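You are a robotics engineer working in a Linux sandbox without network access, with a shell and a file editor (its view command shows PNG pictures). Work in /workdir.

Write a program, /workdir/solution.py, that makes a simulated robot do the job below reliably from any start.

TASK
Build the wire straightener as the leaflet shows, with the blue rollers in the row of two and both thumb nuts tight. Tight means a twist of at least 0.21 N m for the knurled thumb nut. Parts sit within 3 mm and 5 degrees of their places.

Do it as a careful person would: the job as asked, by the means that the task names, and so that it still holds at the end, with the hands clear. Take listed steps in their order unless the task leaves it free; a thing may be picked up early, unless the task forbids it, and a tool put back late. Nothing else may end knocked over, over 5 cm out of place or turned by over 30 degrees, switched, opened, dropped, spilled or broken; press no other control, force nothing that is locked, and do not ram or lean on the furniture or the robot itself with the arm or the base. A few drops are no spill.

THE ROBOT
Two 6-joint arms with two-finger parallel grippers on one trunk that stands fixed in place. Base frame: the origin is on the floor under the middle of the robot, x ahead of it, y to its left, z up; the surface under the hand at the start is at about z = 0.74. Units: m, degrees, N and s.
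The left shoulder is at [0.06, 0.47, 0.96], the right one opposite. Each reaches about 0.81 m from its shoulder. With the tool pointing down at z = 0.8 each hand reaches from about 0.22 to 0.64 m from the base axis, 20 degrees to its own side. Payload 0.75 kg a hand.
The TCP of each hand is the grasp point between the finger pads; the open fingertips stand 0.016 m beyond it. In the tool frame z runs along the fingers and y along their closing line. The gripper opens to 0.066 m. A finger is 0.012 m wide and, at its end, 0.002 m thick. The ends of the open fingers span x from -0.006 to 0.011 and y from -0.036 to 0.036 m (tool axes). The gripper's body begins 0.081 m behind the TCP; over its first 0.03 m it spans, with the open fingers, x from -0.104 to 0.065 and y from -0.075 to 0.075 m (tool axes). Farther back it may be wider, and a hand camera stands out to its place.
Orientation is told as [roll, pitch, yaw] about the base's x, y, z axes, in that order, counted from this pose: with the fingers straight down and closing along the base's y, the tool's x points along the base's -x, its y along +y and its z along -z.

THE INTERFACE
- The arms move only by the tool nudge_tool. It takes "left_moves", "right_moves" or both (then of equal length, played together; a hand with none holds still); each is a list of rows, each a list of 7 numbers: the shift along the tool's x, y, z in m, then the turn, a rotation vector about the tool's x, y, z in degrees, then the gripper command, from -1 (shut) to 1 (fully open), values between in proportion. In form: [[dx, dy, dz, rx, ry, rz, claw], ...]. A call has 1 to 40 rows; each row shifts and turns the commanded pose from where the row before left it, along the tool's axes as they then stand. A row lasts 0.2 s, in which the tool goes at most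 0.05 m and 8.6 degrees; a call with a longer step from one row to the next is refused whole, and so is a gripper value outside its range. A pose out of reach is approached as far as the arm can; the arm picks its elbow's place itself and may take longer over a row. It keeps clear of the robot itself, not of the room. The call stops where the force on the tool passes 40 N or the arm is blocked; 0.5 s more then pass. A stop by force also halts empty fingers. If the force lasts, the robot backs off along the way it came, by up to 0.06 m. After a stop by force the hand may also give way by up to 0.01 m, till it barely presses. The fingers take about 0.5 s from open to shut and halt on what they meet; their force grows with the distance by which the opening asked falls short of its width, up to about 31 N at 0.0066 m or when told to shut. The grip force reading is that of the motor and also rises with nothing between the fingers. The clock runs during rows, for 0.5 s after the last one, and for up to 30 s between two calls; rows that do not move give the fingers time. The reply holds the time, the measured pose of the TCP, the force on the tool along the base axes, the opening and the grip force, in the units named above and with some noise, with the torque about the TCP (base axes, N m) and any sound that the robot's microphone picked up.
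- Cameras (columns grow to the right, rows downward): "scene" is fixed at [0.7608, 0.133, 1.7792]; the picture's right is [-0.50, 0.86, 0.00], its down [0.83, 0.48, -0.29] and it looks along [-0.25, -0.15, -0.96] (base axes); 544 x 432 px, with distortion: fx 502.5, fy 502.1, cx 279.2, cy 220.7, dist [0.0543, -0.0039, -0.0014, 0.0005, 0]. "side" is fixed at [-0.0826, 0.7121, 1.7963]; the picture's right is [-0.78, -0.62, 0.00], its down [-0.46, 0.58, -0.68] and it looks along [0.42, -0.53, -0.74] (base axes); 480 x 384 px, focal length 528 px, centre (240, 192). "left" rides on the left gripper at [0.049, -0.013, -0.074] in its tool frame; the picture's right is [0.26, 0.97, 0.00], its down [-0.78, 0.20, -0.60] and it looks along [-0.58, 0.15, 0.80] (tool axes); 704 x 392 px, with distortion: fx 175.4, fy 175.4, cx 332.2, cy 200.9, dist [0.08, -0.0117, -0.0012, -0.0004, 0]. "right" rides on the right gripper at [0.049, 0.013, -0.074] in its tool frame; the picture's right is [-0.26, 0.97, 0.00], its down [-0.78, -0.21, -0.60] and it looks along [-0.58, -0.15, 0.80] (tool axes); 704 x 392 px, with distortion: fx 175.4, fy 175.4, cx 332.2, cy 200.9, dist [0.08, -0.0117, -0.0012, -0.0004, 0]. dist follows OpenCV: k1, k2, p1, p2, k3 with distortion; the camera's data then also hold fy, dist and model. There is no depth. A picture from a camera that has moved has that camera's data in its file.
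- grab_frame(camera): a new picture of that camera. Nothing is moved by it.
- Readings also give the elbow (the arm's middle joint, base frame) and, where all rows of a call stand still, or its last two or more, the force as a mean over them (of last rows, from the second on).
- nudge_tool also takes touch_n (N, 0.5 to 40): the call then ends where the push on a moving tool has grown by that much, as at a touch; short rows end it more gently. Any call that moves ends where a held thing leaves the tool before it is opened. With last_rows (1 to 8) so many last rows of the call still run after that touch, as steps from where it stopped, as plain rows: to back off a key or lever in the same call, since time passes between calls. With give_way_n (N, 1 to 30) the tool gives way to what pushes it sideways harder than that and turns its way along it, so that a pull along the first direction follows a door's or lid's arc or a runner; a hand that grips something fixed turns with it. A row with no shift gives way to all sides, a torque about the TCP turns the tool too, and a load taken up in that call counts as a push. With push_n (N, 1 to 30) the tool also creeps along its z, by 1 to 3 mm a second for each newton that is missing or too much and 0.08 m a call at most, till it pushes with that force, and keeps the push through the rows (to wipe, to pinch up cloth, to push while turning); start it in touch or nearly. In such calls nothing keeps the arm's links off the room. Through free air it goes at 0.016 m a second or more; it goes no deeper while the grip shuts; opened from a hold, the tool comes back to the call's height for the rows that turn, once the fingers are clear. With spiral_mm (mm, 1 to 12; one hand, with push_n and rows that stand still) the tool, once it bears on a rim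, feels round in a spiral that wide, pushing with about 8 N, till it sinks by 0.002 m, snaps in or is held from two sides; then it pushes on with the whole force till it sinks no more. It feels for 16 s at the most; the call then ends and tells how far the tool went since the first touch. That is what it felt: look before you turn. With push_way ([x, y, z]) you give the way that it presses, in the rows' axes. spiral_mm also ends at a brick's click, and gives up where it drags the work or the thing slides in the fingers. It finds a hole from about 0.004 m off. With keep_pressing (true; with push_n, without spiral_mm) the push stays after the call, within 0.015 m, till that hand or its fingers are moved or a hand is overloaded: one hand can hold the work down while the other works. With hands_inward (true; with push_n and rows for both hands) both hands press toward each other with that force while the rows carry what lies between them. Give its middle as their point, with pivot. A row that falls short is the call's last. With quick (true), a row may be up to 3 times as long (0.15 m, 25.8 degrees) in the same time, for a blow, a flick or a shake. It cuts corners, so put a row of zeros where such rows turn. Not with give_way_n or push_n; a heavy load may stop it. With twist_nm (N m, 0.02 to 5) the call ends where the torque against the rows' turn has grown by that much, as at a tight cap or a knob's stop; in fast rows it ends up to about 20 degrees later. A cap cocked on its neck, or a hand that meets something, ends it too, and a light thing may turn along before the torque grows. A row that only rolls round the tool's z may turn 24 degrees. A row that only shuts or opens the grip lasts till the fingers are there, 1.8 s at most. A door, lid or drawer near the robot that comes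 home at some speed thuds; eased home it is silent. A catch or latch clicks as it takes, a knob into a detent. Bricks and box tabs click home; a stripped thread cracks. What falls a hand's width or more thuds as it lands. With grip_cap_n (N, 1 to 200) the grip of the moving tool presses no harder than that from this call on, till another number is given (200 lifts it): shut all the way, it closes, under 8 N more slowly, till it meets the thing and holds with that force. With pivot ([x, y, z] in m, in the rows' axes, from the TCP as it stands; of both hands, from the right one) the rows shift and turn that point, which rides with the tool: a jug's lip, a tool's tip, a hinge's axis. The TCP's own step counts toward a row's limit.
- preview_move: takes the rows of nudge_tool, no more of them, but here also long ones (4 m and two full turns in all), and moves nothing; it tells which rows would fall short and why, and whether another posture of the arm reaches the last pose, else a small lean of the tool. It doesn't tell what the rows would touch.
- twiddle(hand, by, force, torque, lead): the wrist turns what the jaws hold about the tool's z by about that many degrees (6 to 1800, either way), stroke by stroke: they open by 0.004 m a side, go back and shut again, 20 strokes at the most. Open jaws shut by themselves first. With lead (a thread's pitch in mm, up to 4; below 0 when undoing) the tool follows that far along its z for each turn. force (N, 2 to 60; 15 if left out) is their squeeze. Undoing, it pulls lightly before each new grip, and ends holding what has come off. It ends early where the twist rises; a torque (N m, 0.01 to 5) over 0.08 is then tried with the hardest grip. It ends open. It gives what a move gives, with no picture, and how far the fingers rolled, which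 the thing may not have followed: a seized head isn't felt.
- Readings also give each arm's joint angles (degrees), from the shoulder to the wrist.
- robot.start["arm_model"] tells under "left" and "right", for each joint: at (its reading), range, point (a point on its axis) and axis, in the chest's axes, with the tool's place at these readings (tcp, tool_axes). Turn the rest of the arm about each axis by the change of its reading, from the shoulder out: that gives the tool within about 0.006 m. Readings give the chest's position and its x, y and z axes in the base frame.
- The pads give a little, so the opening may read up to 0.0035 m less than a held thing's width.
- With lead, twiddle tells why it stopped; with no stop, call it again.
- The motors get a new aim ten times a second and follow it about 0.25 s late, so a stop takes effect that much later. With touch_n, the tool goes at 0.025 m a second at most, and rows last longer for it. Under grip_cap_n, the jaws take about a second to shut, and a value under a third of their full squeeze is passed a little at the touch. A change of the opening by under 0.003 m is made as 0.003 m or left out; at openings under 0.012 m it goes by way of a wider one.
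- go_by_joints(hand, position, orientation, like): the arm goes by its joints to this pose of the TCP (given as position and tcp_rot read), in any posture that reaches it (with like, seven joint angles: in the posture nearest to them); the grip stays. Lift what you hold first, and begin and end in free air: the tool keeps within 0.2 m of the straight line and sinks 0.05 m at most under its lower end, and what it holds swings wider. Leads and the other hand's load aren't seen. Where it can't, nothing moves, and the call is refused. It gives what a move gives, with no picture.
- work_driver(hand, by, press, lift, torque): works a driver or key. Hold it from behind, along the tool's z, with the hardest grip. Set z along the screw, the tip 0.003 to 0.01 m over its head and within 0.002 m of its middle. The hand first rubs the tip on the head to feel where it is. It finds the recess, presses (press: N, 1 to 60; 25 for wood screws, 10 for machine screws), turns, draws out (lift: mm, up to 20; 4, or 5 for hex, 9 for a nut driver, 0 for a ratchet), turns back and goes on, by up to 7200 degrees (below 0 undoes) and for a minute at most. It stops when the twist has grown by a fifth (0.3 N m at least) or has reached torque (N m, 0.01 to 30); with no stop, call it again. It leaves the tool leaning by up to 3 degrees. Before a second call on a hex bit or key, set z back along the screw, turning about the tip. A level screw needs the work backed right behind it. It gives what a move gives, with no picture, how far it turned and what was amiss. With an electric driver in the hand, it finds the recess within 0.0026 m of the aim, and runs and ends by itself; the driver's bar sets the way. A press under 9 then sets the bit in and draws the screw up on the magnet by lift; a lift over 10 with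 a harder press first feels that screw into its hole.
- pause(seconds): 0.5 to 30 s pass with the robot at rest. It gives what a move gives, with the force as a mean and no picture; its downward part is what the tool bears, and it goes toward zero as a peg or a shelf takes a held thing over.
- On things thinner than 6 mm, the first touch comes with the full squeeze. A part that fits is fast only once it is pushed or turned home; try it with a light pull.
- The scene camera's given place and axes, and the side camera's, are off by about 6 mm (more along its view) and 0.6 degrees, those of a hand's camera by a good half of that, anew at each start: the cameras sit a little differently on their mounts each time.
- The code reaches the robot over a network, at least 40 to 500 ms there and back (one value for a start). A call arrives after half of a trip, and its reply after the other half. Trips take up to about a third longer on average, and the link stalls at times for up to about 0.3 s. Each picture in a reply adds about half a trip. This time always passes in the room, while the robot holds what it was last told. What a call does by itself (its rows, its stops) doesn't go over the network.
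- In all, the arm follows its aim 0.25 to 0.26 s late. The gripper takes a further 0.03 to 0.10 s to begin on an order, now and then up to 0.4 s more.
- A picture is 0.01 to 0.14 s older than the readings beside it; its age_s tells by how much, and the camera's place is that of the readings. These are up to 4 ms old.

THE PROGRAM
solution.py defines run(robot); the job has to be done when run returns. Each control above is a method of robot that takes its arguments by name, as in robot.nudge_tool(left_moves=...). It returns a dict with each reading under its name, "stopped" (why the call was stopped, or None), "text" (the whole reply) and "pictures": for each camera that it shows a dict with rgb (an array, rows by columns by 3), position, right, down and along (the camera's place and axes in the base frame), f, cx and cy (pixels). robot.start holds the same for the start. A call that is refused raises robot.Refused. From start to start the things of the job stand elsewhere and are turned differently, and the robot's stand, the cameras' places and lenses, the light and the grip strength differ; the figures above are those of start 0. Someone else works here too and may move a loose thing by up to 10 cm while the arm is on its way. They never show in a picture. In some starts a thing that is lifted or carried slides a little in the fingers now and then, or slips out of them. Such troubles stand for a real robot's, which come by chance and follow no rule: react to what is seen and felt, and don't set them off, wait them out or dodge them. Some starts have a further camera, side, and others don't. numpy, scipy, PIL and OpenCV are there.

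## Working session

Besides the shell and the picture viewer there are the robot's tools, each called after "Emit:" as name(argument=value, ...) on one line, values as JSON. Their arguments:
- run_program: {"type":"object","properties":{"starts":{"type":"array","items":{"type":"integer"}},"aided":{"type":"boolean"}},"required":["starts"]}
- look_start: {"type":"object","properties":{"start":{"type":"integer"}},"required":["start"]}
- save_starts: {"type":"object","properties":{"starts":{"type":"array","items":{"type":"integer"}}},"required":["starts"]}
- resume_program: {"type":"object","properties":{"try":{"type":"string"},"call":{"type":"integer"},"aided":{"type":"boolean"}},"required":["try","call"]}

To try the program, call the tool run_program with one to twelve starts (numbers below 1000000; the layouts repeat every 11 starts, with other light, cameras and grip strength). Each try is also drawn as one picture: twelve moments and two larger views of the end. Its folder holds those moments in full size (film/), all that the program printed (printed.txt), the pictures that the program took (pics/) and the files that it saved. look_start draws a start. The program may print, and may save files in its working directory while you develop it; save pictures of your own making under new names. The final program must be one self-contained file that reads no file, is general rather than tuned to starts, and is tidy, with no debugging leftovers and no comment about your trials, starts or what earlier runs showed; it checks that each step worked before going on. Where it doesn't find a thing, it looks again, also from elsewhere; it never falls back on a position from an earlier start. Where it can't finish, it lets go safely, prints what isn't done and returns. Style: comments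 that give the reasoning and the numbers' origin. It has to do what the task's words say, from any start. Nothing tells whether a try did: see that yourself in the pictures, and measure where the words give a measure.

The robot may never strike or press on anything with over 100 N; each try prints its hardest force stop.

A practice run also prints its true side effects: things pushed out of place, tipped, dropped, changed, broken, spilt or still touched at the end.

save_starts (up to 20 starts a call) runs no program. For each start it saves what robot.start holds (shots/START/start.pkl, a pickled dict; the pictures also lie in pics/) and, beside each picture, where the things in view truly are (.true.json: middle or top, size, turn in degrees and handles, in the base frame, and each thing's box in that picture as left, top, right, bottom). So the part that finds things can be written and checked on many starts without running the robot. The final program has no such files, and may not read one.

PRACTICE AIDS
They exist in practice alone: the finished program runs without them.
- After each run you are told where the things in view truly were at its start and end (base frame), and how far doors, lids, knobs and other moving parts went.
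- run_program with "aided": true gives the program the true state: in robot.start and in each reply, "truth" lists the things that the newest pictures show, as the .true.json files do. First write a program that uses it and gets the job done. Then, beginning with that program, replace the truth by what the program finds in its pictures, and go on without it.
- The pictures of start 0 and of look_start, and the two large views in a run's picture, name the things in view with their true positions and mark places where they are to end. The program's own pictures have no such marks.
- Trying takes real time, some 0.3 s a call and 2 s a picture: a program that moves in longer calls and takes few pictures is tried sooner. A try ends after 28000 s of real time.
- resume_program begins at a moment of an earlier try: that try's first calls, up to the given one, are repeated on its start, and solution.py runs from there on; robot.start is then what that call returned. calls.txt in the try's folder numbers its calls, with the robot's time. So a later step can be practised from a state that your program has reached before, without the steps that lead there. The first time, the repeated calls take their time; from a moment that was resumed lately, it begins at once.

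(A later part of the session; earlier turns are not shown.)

Emit:
run_program(starts=[55,56,57,58,59,60,61,62,63,64,65,67])

```text
start 55: the program ran to its end; ended at 1984 s after 1097 calls; force stops 0; side effects: none; picture: runs/026_start55/film.png
truly, at the start (base frame, m): straightener base middle [0.504, -0.013, 0.77], turned -74.0 degrees; steel axle middle [0.576, 0.393, 0.762], turned -8.0 degrees; flanged bronze bush middle [0.444, 0.262, 0.768], turned 22.0 degrees; white guide roller middle [0.532, -0.225, 0.766], turned 158.0 degrees; steel axle middle [0.644, 0.267, 0.762], turned -125.0 degrees; flanged bronze bush middle [0.438, 0.371, 0.768], turned 150.0 degrees; white guide roller middle [0.432, -0.269, 0.766], turned -94.0 degrees; steel axle middle [0.641, 0.198, 0.762], turned 25.0 degrees; flanged bronze bush middle [0.587, 0.187, 0.768], turned 121.0 degrees; white guide roller middle [0.532, -0.365, 0.766], turned 53.0 degrees; steel axle middle [0.643, 0.39, 0.762], turned 133.0 degrees; flanged bronze bush middle [0.558, 0.144, 0.768], turned 68.0 degrees; blue guide roller middle [0.496, -0.293, 0.766], turned -153.0 degrees; steel axle middle [0.673, 0.157, 0.748], turned 78.0 degrees; flanged bronze bush middle [0.415, 0.199, 0.75], turned -53.0 degrees; blue guide roller middle [0.45, -0.191, 0.766], turned 46.0 degrees
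truly, at the end (base frame, m): straightener base middle [0.308, -0.07, 0.77], turned -79.0 degrees; steel axle middle [0.323, -0.067, 0.768], turned -15.0 degrees; flanged bronze bush middle [0.323, -0.067, 0.772], turned 12.0 degrees; white guide roller middle [0.333, -0.122, 0.773], turned -86.0 degrees; steel axle middle [0.333, -0.122, 0.768], turned -174.0 degrees; flanged bronze bush middle [0.312, -0.012, 0.772], turned 171.0 degrees; white guide roller middle [0.312, -0.012, 0.773], turned 7.0 degrees; steel axle middle [0.288, -0.045, 0.768], turned -52.0 degrees; flanged bronze bush middle [0.333, -0.122, 0.772], turned 71.0 degrees; white guide roller middle [0.322, -0.067, 0.773], turned 36.0 degrees; steel axle middle [0.298, -0.1, 0.768], turned 85.0 degrees; flanged bronze bush middle [0.298, -0.1, 0.772], turned 18.0 degrees; blue guide roller middle [0.298, -0.1, 0.773], turned -126.0 degrees; steel axle middle [0.312, -0.012, 0.768], turned 23.0 degrees; flanged bronze bush middle [0.288, -0.045, 0.772], turned -116.0 degrees; blue guide roller middle [0.288, -0.045, 0.773], turned 132.0 degrees
The straightener is built and both thumb nuts are tight.

start 56: the program ran to its end; ended at 1791 s after 1108 calls; force stops 1, the hardest at 40 N; side effects: straightener nut is still touched; picture: runs/026_start56/film.png
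truly, at the start (base frame, m): straightener base middle [0.56, -0.006, 0.77], turned 19.0 degrees; steel axle middle [0.578, 0.338, 0.768], turned -178.0 degrees; flanged bronze bush middle [0.626, 0.241, 0.768], turned -30.0 degrees; white guide roller middle [0.532, -0.184, 0.757], turned -175.0 degrees; steel axle middle [0.565, 0.388, 0.762], turned -99.0 degrees; flanged bronze bush middle [0.518, 0.223, 0.768], turned -121.0 degrees; white guide roller middle [0.523, -0.262, 0.766], turned 97.0 degrees; steel axle middle [0.395, 0.118, 0.748], turned -126.0 degrees; flanged bronze bush middle [0.417, 0.368, 0.75], turned 154.0 degrees; white guide roller middle [0.539, -0.373, 0.766], turned 51.0 degrees; steel axle middle [0.672, 0.297, 0.748], turned -101.0 degrees; flanged bronze bush middle [0.565, 0.194, 0.768], turned -43.0 degrees; blue guide roller middle [0.534, -0.448, 0.766], turned -166.0 degrees; steel axle middle [0.417, 0.303, 0.762], turned -10.0 degrees; flanged bronze bush middle [0.628, 0.347, 0.768], turned 102.0 degrees; blue guide roller middle [0.464, -0.2, 0.766], turned -78.0 degrees
truly, at the end (base frame, m): straightener base middle [0.359, -0.125, 0.77], turned 27.0 degrees; steel axle middle [0.341, -0.151, 0.768], turned 173.0 degrees; flanged bronze bush middle [0.302, -0.138, 0.772], turned -72.0 degrees; white guide roller middle [0.401, -0.086, 0.773], turned 70.0 degrees; steel axle middle [0.39, -0.125, 0.768], turned -89.0 degrees; flanged bronze bush middle [0.34, -0.151, 0.772], turned 133.0 degrees; white guide roller middle [0.352, -0.112, 0.773], turned 126.0 degrees; steel axle middle [0.352, -0.111, 0.768], turned 16.0 degrees; flanged bronze bush middle [0.401, -0.086, 0.772], turned -85.0 degrees; white guide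 roller middle [0.302, -0.138, 0.773], turned 152.0 degrees; steel axle middle [0.401, -0.086, 0.768], turned -119.0 degrees; flanged bronze bush middle [0.352, -0.112, 0.772], turned -54.0 degrees; blue guide roller middle [0.34, -0.151, 0.773], turned 178.0 degrees; steel axle middle [0.302, -0.137, 0.768], turned 62.0 degrees; flanged bronze bush middle [0.39, -0.125, 0.772], turned 114.0 degrees; blue guide roller middle [0.39, -0.125, 0.773], turned 112.0 degrees
Stopped: there is no room to put the thumb nut down
The right hand was not cleared: there is no room to put the thumb nut down.
Not done: fitting 1 x thumb nut.

start 57: the program ran to its end; ended at 1748 s after 989 calls; force stops 1, the hardest at 42 N; side effects: none; picture: runs/026_start57/film.png
truly, at the start (base frame, m): straightener base middle [0.556, 0.005, 0.77], turned 8.0 degrees; steel axle middle [0.633, 0.491, 0.762], turned -171.0 degrees; flanged bronze bush middle [0.417, 0.308, 0.768], turned -58.0 degrees; white guide roller middle [0.454, -0.141, 0.766], turned -62.0 degrees; steel axle middle [0.643, 0.389, 0.762], turned 93.0 degrees; flanged bronze bush middle [0.615, 0.183, 0.749], turned -166.0 degrees; white guide roller middle [0.465, -0.199, 0.766], turned 174.0 degrees; steel axle middle [0.548, 0.326, 0.768], turned -18.0 degrees; flanged bronze bush middle [0.365, 0.383, 0.749], turned -78.0 degrees; white guide roller middle [0.53, -0.268, 0.766], turned 53.0 degrees; steel axle middle [0.463, 0.492, 0.762], turned -84.0 degrees; flanged bronze bush middle [0.418, 0.234, 0.768], turned 157.0 degrees; blue guide roller middle [0.529, -0.198, 0.766], turned -74.0 degrees; steel axle middle [0.565, 0.228, 0.768], turned 139.0 degrees; flanged bronze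 bush middle [0.518, 0.164, 0.749], turned -175.0 degrees; blue guide roller middle [0.381, -0.102, 0.748], turned -162.0 degrees
truly, at the end (base frame, m): straightener base middle [0.282, -0.07, 0.77], turned 91.0 degrees; steel axle middle [0.298, -0.097, 0.768], turned 84.0 degrees; flanged bronze bush middle [0.298, -0.097, 0.772], turned -177.0 degrees; white guide roller middle [0.267, -0.07, 0.773], turned 34.0 degrees; steel axle middle [0.269, -0.126, 0.768], turned 51.0 degrees; flanged bronze bush middle [0.266, -0.014, 0.772], turned 122.0 degrees; white guide roller middle [0.268, -0.126, 0.773], turned 130.0 degrees; steel axle middle [0.267, -0.07, 0.768], turned -77.0 degrees; flanged bronze bush middle [0.267, -0.07, 0.772], turned -155.0 degrees; white guide roller middle [0.266, -0.014, 0.773], turned 131.0 degrees; steel axle middle [0.297, -0.041, 0.768], turned -99.0 degrees; flanged bronze bush middle [0.269, -0.126, 0.772], turned 69.0 degrees; blue guide roller middle [0.298, -0.097, 0.773], turned 47.0 degrees; steel axle middle [0.266, -0.014, 0.768], turned 94.0 degrees; flanged bronze bush middle [0.296, -0.041, 0.772], turned -180.0 degrees; blue guide roller middle [0.296, -0.041, 0.773], turned 153.0 degrees
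The straightener is built and both thumb nuts are tight.

start 58: the program ran to its end; ended at 1664 s after 984 calls; force stops 0; side effects: none; picture: runs/026_start58/film.png
truly, at the start (base frame, m): straightener base middle [0.552, -0.052, 0.77], turned 168.0 degrees; steel axle middle [0.418, 0.389, 0.762], turned 94.0 degrees; flanged bronze bush middle [0.625, 0.105, 0.75], turned 175.0 degrees; white guide roller middle [0.455, -0.169, 0.748], turned -11.0 degrees; steel axle middle [0.641, 0.327, 0.762], turned 41.0 degrees; flanged bronze bush middle [0.404, 0.124, 0.75], turned 103.0 degrees; white guide roller middle [0.468, -0.295, 0.766], turned 173.0 degrees; steel axle middle [0.58, 0.394, 0.762], turned 7.0 degrees; flanged bronze bush middle [0.642, 0.152, 0.75], turned -165.0 degrees; white guide roller middle [0.531, -0.375, 0.766], turned 27.0 degrees; steel axle middle [0.588, 0.073, 0.748], turned 8.0 degrees; flanged bronze bush middle [0.624, 0.195, 0.768], turned 2.0 degrees; blue guide roller middle [0.532, -0.295, 0.766], turned -75.0 degrees; steel axle middle [0.643, 0.273, 0.762], turned 102.0 degrees; flanged bronze bush middle [0.644, 0.39, 0.749], turned -52.0 degrees; blue guide roller middle [0.393, -0.215, 0.748], turned 26.0 degrees
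truly, at the end (base frame, m): straightener base middle [0.363, -0.127, 0.77], turned -166.0 degrees; steel axle middle [0.386, -0.106, 0.768], turned -162.0 degrees; flanged bronze bush middle [0.366, -0.142, 0.772], turned -168.0 degrees; white guide roller middle [0.312, -0.155, 0.773], turned -73.0 degrees; steel axle middle [0.366, -0.142, 0.768], turned 25.0 degrees; flanged bronze bush middle [0.312, -0.155, 0.772], turned 55.0 degrees; white guide roller middle [0.421, -0.128, 0.773], turned -143.0 degrees; steel axle middle [0.312, -0.155, 0.768], turned -111.0 degrees; flanged bronze bush middle [0.332, -0.12, 0.772], turned 132.0 degrees; white guide roller middle [0.366, -0.142, 0.773], turned 56.0 degrees; steel axle middle [0.332, -0.12, 0.768], turned -67.0 degrees; flanged bronze bush middle [0.421, -0.128, 0.772], turned -44.0 degrees; blue guide roller middle [0.332, -0.119, 0.773], turned -76.0 degrees; steel axle middle [0.42, -0.128, 0.768], turned 83.0 degrees; flanged bronze bush middle [0.386, -0.106, 0.772], turned 152.0 degrees; blue guide roller middle [0.386, -0.106, 0.773], turned 99.0 degrees
The straightener is built and both thumb nuts are tight.

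start 59: the program ran to its end; ended at 1925 s after 1061 calls; force stops 0; side effects: none; picture: runs/026_start59/film.png
truly, at the start (base frame, m): straightener base middle [0.484, 0.08, 0.77], turned 165.0 degrees; steel axle middle [0.64, 0.432, 0.762], turned 125.0 degrees; flanged bronze bush middle [0.565, 0.392, 0.768], turned 109.0 degrees; white guide roller middle [0.451, -0.039, 0.748], turned -45.0 degrees; steel axle middle [0.602, 0.473, 0.748], turned 146.0 degrees; flanged bronze bush middle [0.657, 0.274, 0.75], turned -90.0 degrees; white guide roller middle [0.474, -0.265, 0.766], turned 172.0 degrees; steel axle middle [0.652, 0.19, 0.751], turned 75.0 degrees; flanged bronze bush middle [0.531, 0.303, 0.768], turned -65.0 degrees; white guide roller middle [0.544, -0.414, 0.766], turned -88.0 degrees; steel axle middle [0.417, 0.431, 0.762], turned -63.0 degrees; flanged bronze bush middle [0.539, 0.444, 0.75], turned 37.0 degrees; blue guide roller middle [0.538, -0.241, 0.766], turned -30.0 degrees; steel axle middle [0.47, 0.442, 0.762], turned 143.0 degrees; flanged bronze bush middle [0.457, 0.206, 0.768], turned 151.0 degrees; blue guide roller middle [0.472, -0.161, 0.766], turned 67.0 degrees
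truly, at the end (base frame, m): straightener base middle [0.345, -0.093, 0.77], turned -154.0 degrees; steel axle middle [0.402, -0.082, 0.768], turned 41.0 degrees; flanged bronze bush middle [0.402, -0.082, 0.772], turned 30.0 degrees; white guide roller middle [0.301, -0.131, 0.773], turned -93.0 degrees; steel axle middle [0.364, -0.067, 0.768], turned 67.0 degrees; flanged bronze bush middle [0.313, -0.092, 0.772], turned -36.0 degrees; white guide roller middle [0.401, -0.082, 0.773], turned 168.0 degrees; steel axle middle [0.313, -0.091, 0.768], turned -54.0 degrees; flanged bronze bush middle [0.301, -0.13, 0.772], turned -84.0 degrees; white guide roller middle [0.351, -0.106, 0.773], turned -26.0 degrees; steel axle middle [0.351, -0.106, 0.768], turned 10.0 degrees; blue guide roller middle [0.313, -0.092, 0.773], turned 55.0 degrees; steel axle middle [0.301, -0.13, 0.768], turned 139.0 degrees; flanged bronze bush middle [0.351, -0.106, 0.772], turned -178.0 degrees; blue guide roller middle [0.363, -0.067, 0.773], turned -42.0 degrees; red top plate middle [0.345, -0.093, 0.787], turned -154.0 degrees
The straightener is built and both thumb nuts are tight.

start 60: the program ran to its end; ended at 2167 s after 1221 calls; force stops 0; side effects: none; picture: runs/026_start60/film.png
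truly, at the start (base frame, m): straightener base middle [0.546, -0.059, 0.77], turned 36.0 degrees; steel axle middle [0.56, 0.343, 0.762], turned 64.0 degrees; flanged bronze bush middle [0.491, 0.355, 0.749], turned 6.0 degrees; white guide roller middle [0.493, -0.193, 0.748], turned -78.0 degrees; steel axle middle [0.438, 0.224, 0.748], turned 52.0 degrees; flanged bronze bush middle [0.561, 0.166, 0.768], turned 6.0 degrees; white guide roller middle [0.444, -0.362, 0.748], turned 117.0 degrees; steel axle middle [0.713, 0.358, 0.748], turned -88.0 degrees; flanged bronze bush middle [0.614, 0.243, 0.768], turned 74.0 degrees; white guide roller middle [0.588, -0.431, 0.766], turned 53.0 degrees; steel axle middle [0.57, 0.031, 0.748], turned 149.0 degrees; flanged bronze bush middle [0.454, 0.101, 0.749], turned 43.0 degrees; blue guide roller middle [0.588, -0.361, 0.766], turned -75.0 degrees; steel axle middle [0.693, 0.194, 0.762], turned -112.0 degrees; flanged bronze bush middle [0.676, 0.29, 0.768], turned 39.0 degrees; blue guide roller middle [0.571, -0.237, 0.748], turned 47.0 degrees
truly, at the end (base frame, m): straightener base middle [0.372, -0.132, 0.77], turned 23.0 degrees; steel axle middle [0.418, -0.097, 0.768], turned -126.0 degrees; flanged bronze bush middle [0.366, -0.119, 0.772], turned -151.0 degrees; white guide roller middle [0.314, -0.14, 0.773], turned -102.0 degrees; steel axle middle [0.352, -0.157, 0.768], turned -100.0 degrees; flanged bronze bush middle [0.352, -0.157, 0.772], turned -87.0 degrees; white guide roller middle [0.366, -0.119, 0.773], turned -160.0 degrees; steel axle middle [0.366, -0.119, 0.768], turned -103.0 degrees; flanged bronze bush middle [0.403, -0.136, 0.772], turned 23.0 degrees; white guide roller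 middle [0.417, -0.098, 0.773], turned 151.0 degrees; steel axle middle [0.314, -0.14, 0.768], turned -130.0 degrees; flanged bronze bush middle [0.314, -0.14, 0.772], turned -111.0 degrees; blue guide roller middle [0.403, -0.136, 0.773], turned 68.0 degrees; steel axle middle [0.403, -0.136, 0.768], turned -170.0 degrees; flanged bronze bush middle [0.418, -0.097, 0.772], turned 16.0 degrees; blue guide roller middle [0.352, -0.158, 0.773], turned 103.0 degrees
The straightener is built and both thumb nuts are tight.

start 61: the program ran to its end; ended at 1390 s after 737 calls; force stops 0; side effects: straightener nut is still touched; picture: runs/026_start61/film.png
truly, at the start (base frame, m): straightener base middle [0.527, 0.05, 0.77], turned 79.0 degrees; steel axle middle [0.517, 0.479, 0.768], turned -165.0 degrees; flanged bronze bush middle [0.392, 0.306, 0.749], turned 153.0 degrees; white guide roller middle [0.532, -0.125, 0.766], turned 158.0 degrees; steel axle middle [0.575, 0.207, 0.762], turned 151.0 degrees; flanged bronze bush middle [0.463, 0.511, 0.75], turned -4.0 degrees; white guide roller middle [0.468, -0.195, 0.766], turned 173.0 degrees; steel axle middle [0.437, 0.148, 0.762], turned -125.0 degrees; flanged bronze bush middle [0.411, 0.413, 0.768], turned 74.0 degrees; white guide roller middle [0.43, -0.363, 0.758], turned 6.0 degrees; steel axle middle [0.62, 0.206, 0.762], turned 19.0 degrees; flanged bronze bush middle [0.557, 0.388, 0.768], turned -13.0 degrees; blue guide roller middle [0.534, -0.363, 0.757], turned 81.0 degrees; steel axle middle [0.644, 0.267, 0.762], turned -144.0 degrees; flanged bronze bush middle [0.4, 0.362, 0.768], turned 140.0 degrees; blue guide roller middle [0.419, -0.13, 0.758],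 turned -55.0 degrees
truly, at the end (base frame, m): straightener base middle [0.344, -0.117, 0.77], turned 50.0 degrees; steel axle middle [0.369, -0.064, 0.768], turned -54.0 degrees; flanged bronze bush middle [0.369, -0.064, 0.772], turned -159.0 degrees; white guide roller middle [0.296, -0.15, 0.773], turned -137.0 degrees; steel axle middle [0.297, -0.15, 0.768], turned 129.0 degrees; flanged bronze bush middle [0.333, -0.107, 0.772], turned 3.0 degrees; white guide roller middle [0.333, -0.107, 0.773], turned -92.0 degrees; steel axle middle [0.333, -0.107, 0.768], turned 168.0 degrees; flanged bronze bush middle [0.374, -0.105, 0.772], turned 170.0 degrees; white guide roller middle [0.369, -0.064, 0.773], turned 84.0 degrees; steel axle middle [0.374, -0.105, 0.768], turned -6.0 degrees; flanged bronze bush middle [0.296, -0.15, 0.772], turned -110.0 degrees; blue guide roller middle [0.374, -0.105, 0.773], turned -52.0 degrees; steel axle middle [0.338, -0.148, 0.768], turned 125.0 degrees; flanged bronze bush middle [0.338, -0.148, 0.772], turned -111.0 degrees; blue guide roller middle [0.337, -0.148, 0.773], turned -84.0 degrees
Stopped: there is no room to put the thumb nut down
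The right hand was not cleared: there is no room to put the thumb nut down.
Not done: fitting 1 x thumb nut.

start 62: the program ran to its end; ended at 1936 s after 1164 calls; force stops 0; side effects: none; picture: runs/026_start62/film.png
truly, at the start (base frame, m): straightener base middle [0.545, -0.066, 0.77], turned -91.0 degrees; steel axle middle [0.386, 0.261, 0.748], turned -86.0 degrees; flanged bronze bush middle [0.415, 0.156, 0.75], turned 147.0 degrees; white guide roller middle [0.438, -0.227, 0.766], turned 5.0 degrees; steel axle middle [0.42, 0.205, 0.762], turned -58.0 degrees; flanged bronze bush middle [0.565, 0.247, 0.768], turned 154.0 degrees; white guide roller middle [0.445, -0.306, 0.766], turned 87.0 degrees; steel axle middle [0.572, 0.427, 0.748], turned 140.0 degrees; flanged bronze bush middle [0.542, 0.184, 0.768], turned -18.0 degrees; white guide roller middle [0.527, -0.393, 0.766], turned -79.0 degrees; steel axle middle [0.641, 0.229, 0.762], turned -113.0 degrees; flanged bronze bush middle [0.464, 0.132, 0.768], turned 73.0 degrees; blue guide roller middle [0.532, -0.295, 0.766], turned -75.0 degrees; steel axle middle [0.644, 0.33, 0.762], turned 64.0 degrees; flanged bronze bush middle [0.635, 0.11, 0.75], turned 4.0 degrees; blue guide roller middle [0.386, -0.21, 0.748], turned -96.0 degrees
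truly, at the end (base frame, m): straightener base middle [0.361, -0.018, 0.77], turned -29.0 degrees; steel axle middle [0.319, 0.023, 0.768], turned -39.0 degrees; flanged bronze bush middle [0.33, -0.017, 0.772], turned 65.0 degrees; white guide roller middle [0.319, 0.023, 0.773], turned 87.0 degrees; steel axle middle [0.379, -0.044, 0.768], turned -133.0 degrees; flanged bronze bush middle [0.417, -0.031, 0.772], turned 84.0 degrees; white guide roller middle [0.418, -0.031, 0.773], turned -15.0 degrees; steel axle middle [0.329, -0.017, 0.768], turned 72.0 degrees; flanged bronze bush middle [0.379, -0.045, 0.772], turned -61.0 degrees; white guide roller middle [0.368, -0.004, 0.773], turned -77.0 degrees; steel axle middle [0.368, -0.004, 0.768], turned -175.0 degrees; flanged bronze bush middle [0.368, -0.004, 0.772], turned 59.0 degrees; blue guide roller middle [0.379, -0.045, 0.773], turned -16.0 degrees; steel axle middle [0.418, -0.031, 0.768], turned 26.0 degrees; flanged bronze bush middle [0.319, 0.023, 0.772], turned -67.0 degrees; blue guide roller middle [0.686, -0.095, 0.758], turned 2.0 degrees
Stopped: 30 moves in a row brought no further part into its place
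Not done: fitting 1 x blue roller, fitting 1 x top plate, fitting 2 x thumb nut.

start 63: the program ran to its end; ended at 1977 s after 1206 calls; force stops 0; side effects: none; picture: runs/026_start63/film.png
truly, at the start (base frame, m): straightener base middle [0.572, -0.053, 0.77], turned 130.0 degrees; steel axle middle [0.644, 0.285, 0.762], turned -46.0 degrees; flanged bronze bush middle [0.404, 0.292, 0.749], turned -89.0 degrees; white guide roller middle [0.534, -0.235, 0.766], turned 157.0 degrees; steel axle middle [0.509, 0.111, 0.762], turned 144.0 degrees; flanged bronze bush middle [0.594, 0.136, 0.768], turned 12.0 degrees; white guide roller middle [0.47, -0.304, 0.766], turned 172.0 degrees; steel axle middle [0.552, 0.425, 0.748], turned 144.0 degrees; flanged bronze bush middle [0.59, 0.336, 0.768], turned 7.0 degrees; white guide roller middle [0.533, -0.375, 0.766], turned 52.0 degrees; steel axle middle [0.595, 0.393, 0.762], turned 174.0 degrees; flanged bronze bush middle [0.549, 0.196, 0.768], turned -14.0 degrees; blue guide roller middle [0.532, -0.484, 0.758], turned 0.0 degrees; steel axle middle [0.644, 0.138, 0.762], turned -86.0 degrees; flanged bronze bush middle [0.462, 0.092, 0.75], turned -5.0 degrees; blue guide roller middle [0.421, -0.237, 0.758], turned 116.0 degrees
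truly, at the end (base frame, m): straightener base middle [0.35, -0.132, 0.77], turned -148.0 degrees; steel axle middle [0.311, -0.174, 0.768], turned -114.0 degrees; flanged bronze bush middle [0.366, -0.105, 0.772], turned 98.0 degrees; white guide roller middle [0.311, -0.174, 0.773], turned 180.0 degrees; steel axle middle [0.405, -0.115, 0.768], turned 156.0 degrees; flanged bronze bush middle [0.311, -0.174, 0.772], turned -15.0 degrees; white guide roller middle [0.358, -0.145, 0.773], turned -156.0 degrees; steel axle middle [0.366, -0.105, 0.768], turned 88.0 degrees; flanged bronze bush middle [0.405, -0.116, 0.772], turned 48.0 degrees; white guide roller middle [0.405, -0.116, 0.773], turned 113.0 degrees; steel axle middle [0.318, -0.135, 0.768], turned 178.0 degrees; flanged bronze bush middle [0.358, -0.145, 0.772], turned -117.0 degrees; blue guide roller middle [0.318, -0.135, 0.773], turned 6.0 degrees; steel axle middle [0.358, -0.145, 0.768], turned -114.0 degrees; flanged bronze bush middle [0.318, -0.135, 0.772], turned -5.0 degrees; blue guide roller middle [0.366, -0.105, 0.773], turned -118.0 degrees
Stopped: 30 moves in a row brought no further part into its place
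Not done: fitting 2 x thumb nut.

start 64: the program ran to its end; ended at 1714 s after 849 calls; force stops 0; side effects: straightener bush on the floor; picture: runs/026_start64/film.png
truly, at the start (base frame, m): straightener base middle [0.517, 0.054, 0.77], turned 56.0 degrees; steel axle middle [0.429, 0.205, 0.762], turned 10.0 degrees; flanged bronze bush middle [0.537, 0.464, 0.768], turned -137.0 degrees; white guide roller middle [0.534, -0.118, 0.766], turned 160.0 degrees; steel axle middle [0.416, 0.483, 0.762], turned 43.0 degrees; flanged bronze bush middle [0.433, 0.42, 0.768], turned -153.0 degrees; white guide roller middle [0.472, -0.19, 0.766], turned 175.0 degrees; steel axle middle [0.639, 0.49, 0.762], turned 64.0 degrees; flanged bronze bush middle [0.55, 0.35, 0.768], turned 41.0 degrees; white guide roller middle [0.541, -0.289, 0.766], turned 159.0 degrees; steel axle middle [0.636, 0.178, 0.748], turned -30.0 degrees; flanged bronze bush middle [0.594, 0.355, 0.768], turned -141.0 degrees; blue guide roller middle [0.543, -0.353, 0.758], turned 1.0 degrees; steel axle middle [0.644, 0.421, 0.762], turned 4.0 degrees; flanged bronze bush middle [0.431, 0.276, 0.768], turned 159.0 degrees; blue guide roller middle [0.403, -0.095, 0.748], turned -94.0 degrees
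truly, at the end (base frame, m): straightener base middle [0.347, -0.108, 0.77], turned 53.0 degrees; steel axle middle [0.376, -0.095, 0.768], turned -71.0 degrees; flanged bronze bush middle [0.376, -0.095, 0.772], turned 111.0 degrees; white guide roller middle [0.534, -0.118, 0.766], turned 160.0 degrees; steel axle middle [0.285, -0.351, 0.748], turned -176.0 degrees; flanged bronze bush middle [0.336, -0.099, 0.768], turned -172.0 degrees; white guide roller middle [0.472, -0.19, 0.766], turned 175.0 degrees; steel axle middle [0.342, -0.139, 0.768], turned -49.0 degrees; flanged bronze bush middle [0.301, -0.144, 0.772], turned -57.0 degrees; white guide roller middle [0.541, -0.289, 0.766], turned 159.0 degrees; steel axle middle [0.369, -0.055, 0.768], turned 85.0 degrees; flanged bronze bush middle [0.342, -0.14, 0.772], turned -161.0 degrees; blue guide roller middle [0.543, -0.353, 0.758], turned 1.0 degrees; steel axle middle [0.301, -0.144, 0.768], turned -78.0 degrees; flanged bronze bush middle [-1.06, 0.31, 0.01], turned -51.0 degrees; blue guide roller middle [0.343, -0.29, 0.748], turned -94.0 degrees
Stopped: no further bush was found
Not done: fitting 1 x bush, fitting 3 x white roller, fitting 2 x blue roller, fitting 1 x top plate, fitting 2 x thumb nut.

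start 65: the program ran to its end; ended at 2261 s after 1215 calls; force stops 0; side effects: none; picture: runs/026_start65/film.png
truly, at the start (base frame, m): straightener base middle [0.548, 0.001, 0.77], turned 0.0 degrees; steel axle middle [0.575, 0.35, 0.768], turned -180.0 degrees; flanged bronze bush middle [0.529, 0.227, 0.768], turned 179.0 degrees; white guide roller middle [0.506, -0.165, 0.748], turned -143.0 degrees; steel axle middle [0.554, 0.106, 0.762], turned -74.0 degrees; flanged bronze bush middle [0.636, 0.399, 0.749], turned -16.0 degrees; white guide roller middle [0.462, -0.285, 0.766], turned 5.0 degrees; steel axle middle [0.538, 0.395, 0.762], turned -23.0 degrees; flanged bronze bush middle [0.483, 0.223, 0.768], turned 7.0 degrees; white guide roller middle [0.529, -0.475, 0.758], turned -178.0 degrees; steel axle middle [0.673, 0.283, 0.748], turned -90.0 degrees; flanged bronze bush middle [0.433, 0.342, 0.768], turned -169.0 degrees; blue guide roller middle [0.537, -0.297, 0.766], turned -76.0 degrees; steel axle middle [0.639, 0.2, 0.762], turned 116.0 degrees; flanged bronze bush middle [0.463, 0.294, 0.768], turned -114.0 degrees; blue guide roller middle [0.436, -0.151, 0.748], turned -69.0 degrees
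truly, at the end (base frame, m): straightener base middle [0.352, -0.12, 0.77], turned 36.0 degrees; steel axle middle [0.298, -0.14, 0.768], turned 157.0 degrees; flanged bronze bush middle [0.384, -0.115, 0.772], turned 173.0 degrees; white guide roller middle [0.343, -0.108, 0.773], turned 178.0 degrees; steel axle middle [0.384, -0.115, 0.768], turned -53.0 degrees; white guide roller middle [0.389, -0.075, 0.773], turned -45.0 degrees; steel axle middle [0.344, -0.107, 0.768], turned -32.0 degrees; flanged bronze bush middle [0.344, -0.107, 0.772], turned -47.0 degrees; white guide roller middle [0.298, -0.141, 0.773], turned 173.0 degrees; steel axle middle [0.389, -0.075, 0.768], turned -110.0 degrees; flanged bronze bush middle [0.298, -0.14, 0.772], turned -154.0 degrees; blue guide roller middle [0.384, -0.115, 0.773], turned 5.0 degrees; steel axle middle [0.339, -0.148, 0.768], turned 48.0 degrees; flanged bronze bush middle [0.339, -0.148, 0.772], turned -61.0 degrees; blue guide roller middle [0.339, -0.148, 0.773], turned -48.0 degrees; red top plate middle [0.353, -0.119, 0.787], turned 36.0 degrees
The straightener is built and both thumb nuts are tight.

start 67: the program ran to its end; ended at 1402 s after 792 calls; force stops 0; side effects: none; picture: runs/026_start67/film.png
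truly, at the start (base frame, m): straightener base middle [0.56, -0.006, 0.77], turned 19.0 degrees; steel axle middle [0.578, 0.338, 0.768], turned -178.0 degrees; flanged bronze bush middle [0.626, 0.24, 0.768], turned -30.0 degrees; white guide roller middle [0.531, -0.185, 0.757], turned -175.0 degrees; steel axle middle [0.565, 0.388, 0.762], turned -100.0 degrees; flanged bronze bush middle [0.519, 0.222, 0.768], turned -121.0 degrees; white guide roller middle [0.523, -0.263, 0.766], turned 97.0 degrees; steel axle middle [0.395, 0.118, 0.748], turned -126.0 degrees; flanged bronze bush middle [0.417, 0.368, 0.75], turned 154.0 degrees; white guide roller middle [0.539, -0.373, 0.766], turned 51.0 degrees; steel axle middle [0.672, 0.297, 0.748], turned -101.0 degrees; flanged bronze bush middle [0.565, 0.194, 0.768], turned -43.0 degrees; blue guide roller middle [0.534, -0.448, 0.766], turned -166.0 degrees; steel axle middle [0.417, 0.303, 0.762], turned -10.0 degrees; flanged bronze bush middle [0.628, 0.347, 0.768], turned 102.0 degrees; blue guide roller middle [0.463, -0.201, 0.766], turned -78.0 degrees
truly, at the end (base frame, m): straightener base middle [0.366, -0.124, 0.77], turned 28.0 degrees; steel axle middle [0.348, -0.15, 0.768], turned 175.0 degrees; flanged bronze bush middle [0.408, -0.085, 0.772], turned -76.0 degrees; white guide roller middle [0.408, -0.085, 0.773], turned -166.0 degrees; steel axle middle [0.397, -0.124, 0.768], turned -84.0 degrees; flanged bronze bush middle [0.348, -0.15, 0.772], turned -62.0 degrees; white guide roller middle [0.358, -0.111, 0.773], turned 140.0 degrees; steel axle middle [0.408, -0.085, 0.768], turned 82.0 degrees; flanged bronze bush middle [0.359, -0.111, 0.772], turned -103.0 degrees; white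 guide roller middle [0.309, -0.137, 0.773], turned -1.0 degrees; steel axle middle [0.359, -0.111, 0.768], turned -121.0 degrees; flanged bronze bush middle [0.309, -0.137, 0.772], turned -60.0 degrees; blue guide roller middle [0.348, -0.15, 0.773], turned 1.0 degrees; steel axle middle [0.309, -0.137, 0.768], turned 62.0 degrees; flanged bronze bush middle [0.398, -0.124, 0.772], turned 116.0 degrees; blue guide roller middle [0.398, -0.124, 0.773], turned 110.0 degrees
The straightener is built and both thumb nuts are tight.
```

```bash
cd /workdir/runs; for s in 55 56 57 58 59 60 61 62 63 64 65 67; do echo "--- $s"; grep 'CHAOS\|MISS\|!!\|STOPPED' 026_start$s/notes.txt | cut -c1-110 | awk '{k=$0; sub(/^[0-9]+ t[0-9]+ /,"",k); sub(/\[.*/,"",k); if(k==p){n++}else{if(n)print "   (+"n")"; n=0; print}; p=k} END{if(n)print "   (+"n")"}' | head -24; done
```

```text
--- 55
   !! 95 stopped in row 3 (right hand): the held thing left the tool; the commanded pose is now the measured o
   !! 134 stopped in row 4 (left hand): the arm was blocked; the commanded pose is now the measured one stops 
   CHAOS 435 bush 11 [367.2  46.8 830.9]
435 t814 MISS the bush slipped out of the fingers [367.2  46.8 830.9]
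   CHAOS 505 white 15 [323.3 -61.5 810.6]
505 t939 MISS the white roller slipped out of the fingers [323.3 -61.5 810.6]
640 t1184 MISS the white roller did not go on [324.9 -61.3 773.2]
   CHAOS 762 nut 5 [ 487.  -343.   824.2]
762 t1386 MISS the thumb nut slipped out of the fingers [ 487.  -343.   824.2]
899 t1634 MISS the thumb nut has slid in the fingers [ 329.1 -156.5  796. ]
   CHAOS 925 nut 16 [ 321.2 -193.8  820.7]
925 t1678 MISS the thumb nut slipped out of the fingers [ 321.2 -193.8  820.7]
--- 56
   !! 263 stopped in row 6 (left hand): the held thing left the tool; the commanded pose is now the measured o
263 t451 MISS the axle slipped out of the fingers [397.6 117.6 824.8]
   CHAOS 300 axle 10 [278.2  61.  834.4]
300 t508 MISS the axle slipped out of the fingers [278.2  61.  834.4]
   CHAOS 360 bush 17 [ 343.2 -151.5  814.1]
360 t600 MISS the bush slipped out of the fingers [ 343.2 -151.5  814.1]
   CHAOS 401 bush 27 [491.6  16.4 826.7]
401 t671 MISS the bush slipped out of the fingers [491.6  16.4 826.7]
   CHAOS 623 blue 13 [ 339.9 -150.3  811.3]
623 t1044 MISS the blue roller slipped out of the fingers [ 339.9 -150.3  811.3]
   CHAOS 664 plate 14 [ 442.2 -190.2  822.9]
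664 t1107 MISS the top plate slipped out of the fingers [ 442.2 -190.2  822.9]
   CHAOS 843 nut 5 [ 448.4 -316.9  818.4]
843 t1385 MISS the thumb nut slipped out of the fingers [ 448.4 -316.9  818.4]
893 t1454 MISS the thumb nut is not on its seat [ 277.2 -167.1  796.8]
   !! 1005 stopped in row 3 (right hand): the force on the tool passed its limit at 40 N (the readings are fro
STOPPED there is no room to put the thumb nut down side], place)
--- 57
   !! 105 stopped in row 4 (right hand): the held thing left the tool; the commanded pose is now the measured 
   !! 152 stopped in row 1 (right hand): the held thing left the tool; the commanded pose is now the measured 
   CHAOS 256 axle 9 [420.6   0.6 835.7]
256 t468 MISS the axle slipped out of the fingers [420.6   0.6 835.7]
   !! 428 stopped in row 3 (left hand): the force on the tool passed its limit at 42 N (the readings are from 
   CHAOS 572 white 11 [346.9 -87.8 823.2]
572 t1037 MISS the white roller slipped out of the fingers [346.9 -87.8 823.2]
--- 58
400 t716 MISS the bush is out of reach [646.2 150.2 749.7]
553 t961 MISS the fingers missed the top plate [ 600.7 -321.4  771.8]
   !! 710 stopped in row 6 (right hand): the held thing left the tool; the commanded pose is now the measured 
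719 t1236 MISS the thumb nut was not between the fingers [458.7 -82.3 798.2]
--- 59
   CHAOS 415 bush 15 [270.   -8.  827.5]
415 t796 MISS the bush slipped out of the fingers [270.   -8.  827.5]
   CHAOS 495 white 15 [ 351.2 -108.2  809.3]
495 t938 MISS the white roller slipped out of the fingers [ 351.2 -108.2  809.3]
630 t1176 MISS the white roller did not go on [ 353.  -107.1  773.2]
   CHAOS 753 nut 5 [ 493.5 -335.4  823.2]
753 t1376 MISS the thumb nut slipped out of the fingers [ 493.5 -335.4  823.2]
--- 60
   CHAOS 129 axle 16 [450.8 -72.  837.4]
129 t232 MISS the axle slipped out of the fingers [450.8 -72.  837.4]
   CHAOS 668 bush 8 [383.   68.2 827.9]
668 t1242 MISS the bush slipped out of the fingers [383.   68.2 827.9]
   CHAOS 749 white 7 [ 404.8 -146.9  823.7]
749 t1378 MISS the white roller slipped out of the fingers [ 404.8 -146.9  823.7]
   CHAOS 804 blue 6 [ 431.4 -155.9  824. ]
804 t1470 MISS the blue roller slipped out of the fingers [ 431.4 -155.9  824. ]
--- 61
   !! 91 stopped in row 4 (right hand): the held thing left the tool; the commanded pose is now the measured o
   CHAOS 241 axle 23 [368.2 -53.9 790.5]
241 t459 MISS the axle slipped out of the fingers [368.2 -53.9 790.5]
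394 t757 MISS the bush has slid in the fingers [369.8 -56.1 772. ]
   CHAOS 422 bush 12 [370.1 -14.3 827.5]
422 t813 MISS the bush slipped out of the fingers [370.1 -14.3 827.5]
737 t1390 MISS the thumb nut has slid in the fingers [ 285.  -180.5  796. ]
STOPPED there is no room to put the thumb nut down Traceback (most recent call last):
--- 62
   !! 90 stopped in row 3 (left hand): the held thing left the tool; the commanded pose is now the measured on
   CHAOS 453 white 16 [375.8 -13.2 820.4]
453 t747 MISS the white roller slipped out of the fingers [375.8 -13.2 820.4]
   CHAOS 532 white 17 [374.9  -8.7 811.2]
532 t931 MISS the white roller slipped out of the fingers [374.9  -8.7 811.2]
748 t1338 MISS the white roller did not go on [376.6  -9.9 772.6]
   CHAOS 805 blue 4 [ 501.  -195.6  821.2]
805 t1423 MISS the blue roller slipped out of the fingers [ 501.  -195.6  821.2]
   CHAOS 825 blue 5 [ 482.6 -162.3  824.2]
825 t1448 MISS the blue roller slipped out of the fingers [ 482.6 -162.3  824.2]
   CHAOS 892 blue 13 [335.6 -21.7 810.3]
892 t1544 MISS the blue roller slipped out of the fingers [335.6 -21.7 810.3]
   !! 984 stopped in row 8 (right hand): the held thing left the tool; the commanded pose is now the measured 
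984 t1667 MISS the blue roller slipped out of the fingers [332.9 -21.5 778.5]
1035 t1729 MISS the blue roller is out of reach [ 695.3 -101.5  757.8]
   (+8)
STOPPED 30 moves in a row brought no further part into its place Traceback (most recent call last):
--- 63
   !! 86 stopped in row 4 (left hand): the held thing left the tool; the commanded pose is now the measured on
382 t719 MISS the bush has slid in the fingers [384.9 -97.3 772. ]
   CHAOS 411 bush 17 [385.9 -94.9 824.2]
411 t775 MISS the bush slipped out of the fingers [385.9 -94.9 824.2]
   CHAOS 621 blue 19 [ 417.4 -196.7  832.2]
621 t1121 MISS the blue roller slipped out of the fingers [ 417.4 -196.7  832.2]
   CHAOS 660 plate 4 [ 541.8 -259.8  820.9]
660 t1182 MISS the top plate slipped out of the fingers [ 541.8 -259.8  820.9]
897 t1576 MISS the thumb nut did not stay on its post [449.8 -77.8 796. ]
   !! 923 stopped in row 12 (right hand): the held thing left the tool; the commanded pose is now the measured
923 t1610 MISS the thumb nut slipped out of the fingers [423.2 -79.1 822.2]
   !! 946 stopped in row 12 (right hand): the held thing left the tool; the commanded pose is now the measured
946 t1642 MISS the thumb nut slipped out of the fingers [421.1 -83.5 819.4]
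   !! 969 stopped in row 12 (right hand): the held thing left the tool; the commanded pose is now the measured
   CHAOS 969 nut 24 [422.3 -83.6 820. ]
969 t1670 MISS the thumb nut slipped out of the fingers [422.3 -83.6 820. ]
   !! 992 stopped in row 13 (right hand): the held thing left the tool; the commanded pose is now the measured
992 t1700 MISS the thumb nut slipped out of the fingers [421.3 -82.4 820.3]
   !! 1015 stopped in row 14 (right hand): the held thing left the tool; the commanded pose is now the measure
   CHAOS 1015 nut 19 [420.8 -81.2 820.3]
1015 t1729 MISS the thumb nut slipped out of the fingers [420.8 -81.2 820.3]
   !! 1038 stopped in row 11 (right hand): the held thing left the tool; the commanded pose is now the measure
1038 t1758 MISS the thumb nut slipped out of the fingers [422.4 -82.5 820.6]
   !! 1057 stopped in row 13 (right hand): the held thing left the tool; the commanded pose is now the measure
--- 64
   !! 106 stopped in row 3 (right hand): the held thing left the tool; the commanded pose is now the measured 
   CHAOS 411 bush 20 [335.1 -99.9 815. ]
411 t812 MISS the bush slipped out of the fingers [335.1 -99.9 815. ]
   CHAOS 567 bush 8 [471.6 221.6 826.4]
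567 t1234 MISS the bush slipped out of the fingers [471.6 221.6 826.4]
STOPPED no further bush was found cent call last):
--- 65
   !! 96 stopped in row 4 (right hand): the held thing left the tool; the commanded pose is now the measured o
   CHAOS 299 bush 14 [ 373.1 -108.3  827.9]
299 t581 MISS the bush slipped out of the fingers [ 373.1 -108.3  827.9]
   CHAOS 385 bush 10 [384.6 -58.8 825.2]
385 t737 MISS the bush slipped out of the fingers [384.6 -58.8 825.2]
   CHAOS 523 white 11 [395.7 -63.6 811.1]
523 t999 MISS the white roller slipped out of the fingers [395.7 -63.6 811.1]
687 t1310 MISS the white roller did not go on [395.4 -64.1 773.2]
   !! 935 stopped in row 12 (right hand): the held thing left the tool; the commanded pose is now the measured
944 t1779 MISS the thumb nut was not between the fingers [434.7 -51.2 798.5]
--- 67
   CHAOS 402 white 12 [ 311.5 -134.1  823.3]
402 t731 MISS the white roller slipped out of the fingers [ 311.5 -134.1  823.3]
   CHAOS 469 blue 29 [ 350.8 -148.5  810.6]
469 t845 MISS the blue roller slipped out of the fingers [ 350.8 -148.5  810.6]
```

```bash
cd /workdir/runs; f(){ grep -v ' sight \| part \|towing\|== cp' 026_start$1/notes.txt | awk -v a=$2 -v b=$3 '{n=($1=="!!"||$1=="CHAOS")?$2:$1} n+0>=a && n+0<=b' | cut -c1-${4:-140}; }; echo 61; f 61 720 740; echo 56; f 56 835 1110 | grep -v 'stroke' | head -70
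```

```text
61
723 t1362 seated nut [0.3 0.4 0.1] 0.48 0.83 0.75
723 t1362 plan nut [ 479.1 -315.8  765.3] 0.09 True 1.84 right -0.00 True
725 t1366 again nut [ 478.3 -316.1  766.5] [-0.8 -0.3  1.2] 0.15 0.89 0.62
728 t1371 gripped 27 [-0.6  0.7 -1.1]
730 t1378 hold 0.65 [-0.3  0.2  0.8] [ 0.  -0.7  0. ]
730 t1378 hover [-0.7 -0.9 -0.7] 0.91
735 t1388 peck 11.00 [ 0.1  0.3 13.1] [ 1.  -0.4  2.3]
737 t1390 hold 0.65 [-3.1 -0.7 -5.3] [-0.  -3.5 -0. ]
737 t1390 MISS the thumb nut has slid in the fingers [ 285.  -180.5  796. ]
56
836 t1374 again nut [ 479.1 -365.8  766.5] [1.5 0.2 1.1] 0.41 0.91 0.59
842 t1382 gripped 26 [ 0.8  0.6 -0.3]
   CHAOS 843 nut 5 [ 448.4 -316.9  818.4]
843 t1385 MISS the thumb nut slipped out of the fingers [ 448.4 -316.9  818.4]
857 t1396 plan nut [ 469.6 -351.3  765.3] 0.19 True 1.85 right -0.00 True
859 t1398 again nut [ 469.8 -351.4  765.6] [ 0.2 -0.   0.3] 0.20 0.90 0.62
865 t1407 gripped 27 [2.7 1.  0.6]
867 t1414 hold 0.72 [-5.2 -0.  -0.6] [-0.2 -0.1  0. ]
867 t1414 hover [-9.6 -0.1 -1.3] 0.47
869 t1416 hold 0.71 [-0.  -0.1  0.1] [-0.1 -0.3  0. ]
869 t1416 hover [-2.4 -1.2 -8.9] 1.00
871 t1417 hold 0.73 [-0.2  0.1  0.1] [-0.1 -0.6  0. ]
871 t1417 hover [-0.8  0.3  0.7] 0.65
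877 t1427 peck 11.00 [-1.6 -0.  12.5] [0.2 0.1 2.4]
879 t1429 hold 0.77 [ 0.9 -0.3 -3.7] [ 0.2 -3.3  0. ]
879 t1429 hover [ 2.9 -1.8 -0.4] 4.07
882 t1434 peck 11.00 [-0.1 -0.3 13.7] [0.4 0.6 5. ]
883 t1441 started [3.9 1.3 5.1] [-0.5 -0.3  7.5] 
893 t1454 seated nut [ 1.  -0.  12.1] 0.61 0.43 0.48
893 t1454 MISS the thumb nut is not on its seat [ 277.2 -167.1  796.8]
909 t1469 seated nut [-0.1 -0.1 -0.2] 0.02 0.08 -0.11
917 t1479 base 0.76 [ 337. -138.  788.] 28
921 t1485 plate [ 333.5 -138.5  787.9] 1.20 1.78
949 t1536 seated nut [-0.4  0.1  2.2] 1.37 0.84 0.64
996 t1600 seated nut [-0.2 -0.   0.2] 0.40 0.80 0.67
996 t1600 tow 2.57 right [417.3 -95.6 758. ] [450. -80. 758.] [ 366.1 -122.4  758. ] 27 [0.3 0.6 0.2] []
   !! 1005 stopped in row 3 (right hand): the force on the tool passed its limit at 40 N (the readings are from after the stop); the command
1009 t1621 base 0.76 [ 337. -138.  788.] 28
1013 t1626 plate [ 335.3 -137.5  787.2] 0.92 1.78
1034 t1664 tow 2.55 right [418.8 -94.1 758. ] [450. -80. 758.] [ 366.2 -122.6  758. ] 27 [0.3 0.6 0.2] []
1060 t1708 base 0.74 [ 367. -120.  788.] 28
1064 t1714 plate [ 361.  -121.   786.7] 0.82 1.77
1085 t1751 plan nut [ 284.8 -164.6  797.6] 0.20 True 1.14 right -0.00 True
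1088 t1760 again nut [ 284.4 -167.7  797.5] [-0.3 -3.1 -0.1] 0.20 0.21 0.07
1094 t1767 plan nut [ 308.7 -147.4  798.8] 0.39 True 0.81 right -0.00 True
1096 t1770 again nut [ 309.1 -146.8  797.7] [ 0.3  0.6 -1.1] 0.30 0.93 0.80
1098 t1774 gripped 26 [-0.9 -0.4  0.7]
1100 t1779 hold 0.73 [-0.2 -0.1 -0.8] [-0.   3.9  0. ]
1100 t1779 hover [-0.3  0.2  2.5] 4.23
1106 t1789 peck 11.00 [-0.7 -0.  15.1] [0.7 0.6 2.3]
1108 t1791 hold 0.71 [ 0.3  0.1 -7.3] [-0.   1.2  0. ]
```

```bash
cd /workdir/runs; f(){ grep -v ' sight \| part \|towing\|== cp' 026_start$1/notes.txt | awk -v a=$2 -v b=$3 '{n=($1=="!!"||$1=="CHAOS")?$2:$1} n+0>=a && n+0<=b' | cut -c1-${4:-140}; }; echo 63; f 63 715 950 170 | head -70
```

```text
63
717 t1266 peck 9.00 [ 0.2 -0.4 11.2] [ 0.7 -0.1  4.9]
722 t1274 peck 9.00 [ 0.4  1.2 12.1] [0.4 1.5 4.9]
727 t1282 peck 9.00 [-2.1 -0.4 10. ] [-1.9 -0.1  4.8]
732 t1290 peck 9.00 [ 1.9 -0.4 13. ] [ 1.9 -0.2  4.9]
737 t1298 peck 9.00 [-0.7  1.8 12.9] [-0.7  1.5  4.7]
739 t1300 hold 0.88 [-0.9 -0.   2.6] [-0.3  0.5  0.1]
739 t1300 hover [ 6.  -4.4 -3.1] 0.45
741 t1302 hold 0.88 [ 0. -0. -0.] [-0.2  0.1  0. ]
741 t1302 hover [-2.   0.  -1.7] 0.38
747 t1312 peck 17.50 [ 0.   0.9 20.5] [0.3 0.3 6.6]
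752 t1320 peck 9.00 [ 0.3  0.7 12.2] [1.  1.  2.5]
753 t1321 down [1.1 1.1 2.5]
754 t1323 down [1.2 1.1 2.4]
755 t1325 down [1.4 1.5 1.4]
759 t1330 seated plate [0.6 0.  1.2] 1.12 0.91 0.97
759 t1330 plan nut [ 479.6 -434.   765.3] 0.21 True 1.89 right -0.00 True
761 t1334 again nut [ 478.9 -433.7  766.1] [-0.7  0.3  0.7] 0.19 0.88 0.66
765 t1340 gripped 27 [0.5 0.9 0.7]
767 t1348 hold 0.80 [ 0.2 -0.1  0.7] [-0.   0.7  0. ]
767 t1348 hover [0.6 1.3 2.8] 0.97
773 t1358 peck 11.00 [ 1.3 -0.2 14.5] [0.7 1.  9.8]
774 t1365 started [0.  1.4 8.5] [ 1.9 -0.1 12.4] 
778 t1370 seated nut [ 0.3 -0.4  7.7] 0.53 0.89 0.85
780 t1376 seated nut [0.4 0.2 8.1] 2.23 0.91 0.73
789 t1392 stroke {'twist_nm': 0.12} False 282 [-1.  -0.5 -0.5] [-2.3  0.6  0.3] 27 0.08 25
795 t1406 stroke {'twist_nm': 0.12} False 282 [-0.1  1.4  0.9] [-2.8  1.1  1.5] 27 0.08 26
802 t1422 stroke {'twist_nm': 0.12} False 282 [ 0.5  2.7 -0.9] [-2.7  1.3 -0.2] 27 0.06 26
812 t1441 stroke {'twist_nm': 0.12} False 282 [ 1.9  2.4 -1.1] [-1.5  1.1 -0.2] 27 0.05 25
822 t1460 stroke {'twist_nm': 0.12} False 282 [1.2 2.5 1.4] [-1.8  1.3  2.1] 27 0.06 26
832 t1478 stroke {'twist_nm': 0.12} False 282 [ 2.   2.3 -0.5] [-1.1  1.   0.3] 27 0.05 25
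840 t1493 stroke {'twist_nm': 0.12} True 228 [ 1.3  2.3 -0.5] [-1.5 -1.3  0.2] 27 -0.22 26
847 t1506 stroke {'twist_nm': 0.23} True 19.04 [ 0.1 -0.   0.2] [-0.6 -1.   0. ] 27 -0.21 26
853 t1515 stroke {} False 36 [ 1.1 -0.4 -0.1] [-0.2 -2.1 -0.1] 27 0.18 26
863 t1530 stroke {} False 37 [-0.6 -1.  -0.2] [-1.  -2.2 -0.1] 27 0.24 26
873 t1545 stroke {} False 37 [ 0.6 -1.5  0.1] [-0.5 -2.2  0.1] 27 0.24 25
879 t1554 stroke {} False 37 [-0.4 -1.5  0.7] [-0.9 -2.4  0.6] 27 0.24 26
883 t1559 seated nut [0.3 0.2 2.2] 0.12 0.44 0.56
889 t1566 seated nut [ 0.1 -0.3  2.3] 0.73 0.36 0.50
897 t1576 seated nut [ 0.  -0.4  2.6] 0.37 0.36 0.52
897 t1576 MISS the thumb nut did not stay on its post [449.8 -77.8 796. ]
904 t1584 seated nut [-0.1 -0.3  2.9] 0.57 0.37 0.51
918 t1598 plan nut [451.5 -80.8 795.9] 0.63 True 1.85 right -0.00 True
920 t1602 again nut [451.9 -80.6 797.4] [0.3 0.3 1.5] 0.58 0.82 0.72
922 t1606 gripped 27 [ 1.  -0.3  0.5]
   !! 923 stopped in row 12 (right hand): the held thing left the tool; the commanded pose is now the measured one stopped in row 12 (right hand): the held thing left the
923 t1610 MISS the thumb nut slipped out of the fingers [423.2 -79.1 822.2]
937 t1626 plan nut [428.6 -81.3 795.9] 0.51 True 1.83 right -0.00 True
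939 t1629 again nut [428.4 -82.1 796.8] [-0.2 -0.7  0.9] 0.46 0.83 0.69
945 t1638 gripped 27 [ 0.8 -2.6  1.3]
   !! 946 stopped in row 12 (right hand): the held thing left the tool; the commanded pose is now the measured one stopped in row 12 (right hand): the held thing left the
946 t1642 MISS the thumb nut slipped out of the fingers [421.1 -83.5 819.4]
```

```bash
cd /workdir/runs; for d in 024_start{33,36,38,39,40,42,43} 026_start{55,56,57,58,59,60,61,65,67}; do echo "$d grip $(grep stroke $d/notes.txt | awk '{s+=$NF;n++} END{printf "%.0f",s/n}') $(grep 'peck 11.00' $d/notes.txt | sed 's/.*\] \[//; s/\]//' | awk '{printf "%s ",$3}')"; done; grep -n -i "grip_cap" /workdir/dev/src/*.py
```

```text
024_start33 grip 33 8.9 8. 
024_start36 grip 23 9.4 5. 
024_start38 grip 30 8.8 7.8 
024_start39 grip 28 8.8 5.7 
024_start40 grip 33 9. 10.5 
024_start42 grip 23 7.7 4.5 
024_start43 grip 33 8.7 7.1 
026_start55 grip 30 9.2 7.9 
026_start56 grip 26 9.3 2.4 5. 2.3 
026_start57 grip 24 10.2 5.7 
026_start58 grip 30 8.9 6.4 
026_start59 grip 26 9.5 6.2 
026_start60 grip 26 8.4 5.4 
026_start61 grip 27 8.4 2.3 
026_start65 grip 25 7.9 3.5 
026_start67 grip 27 8.8 6.2 
/workdir/dev/src/h_build.py:515:        arm.grip(0, grip_cap_n=28)      # with a harder grip the whole base would turn before the pads slip
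```

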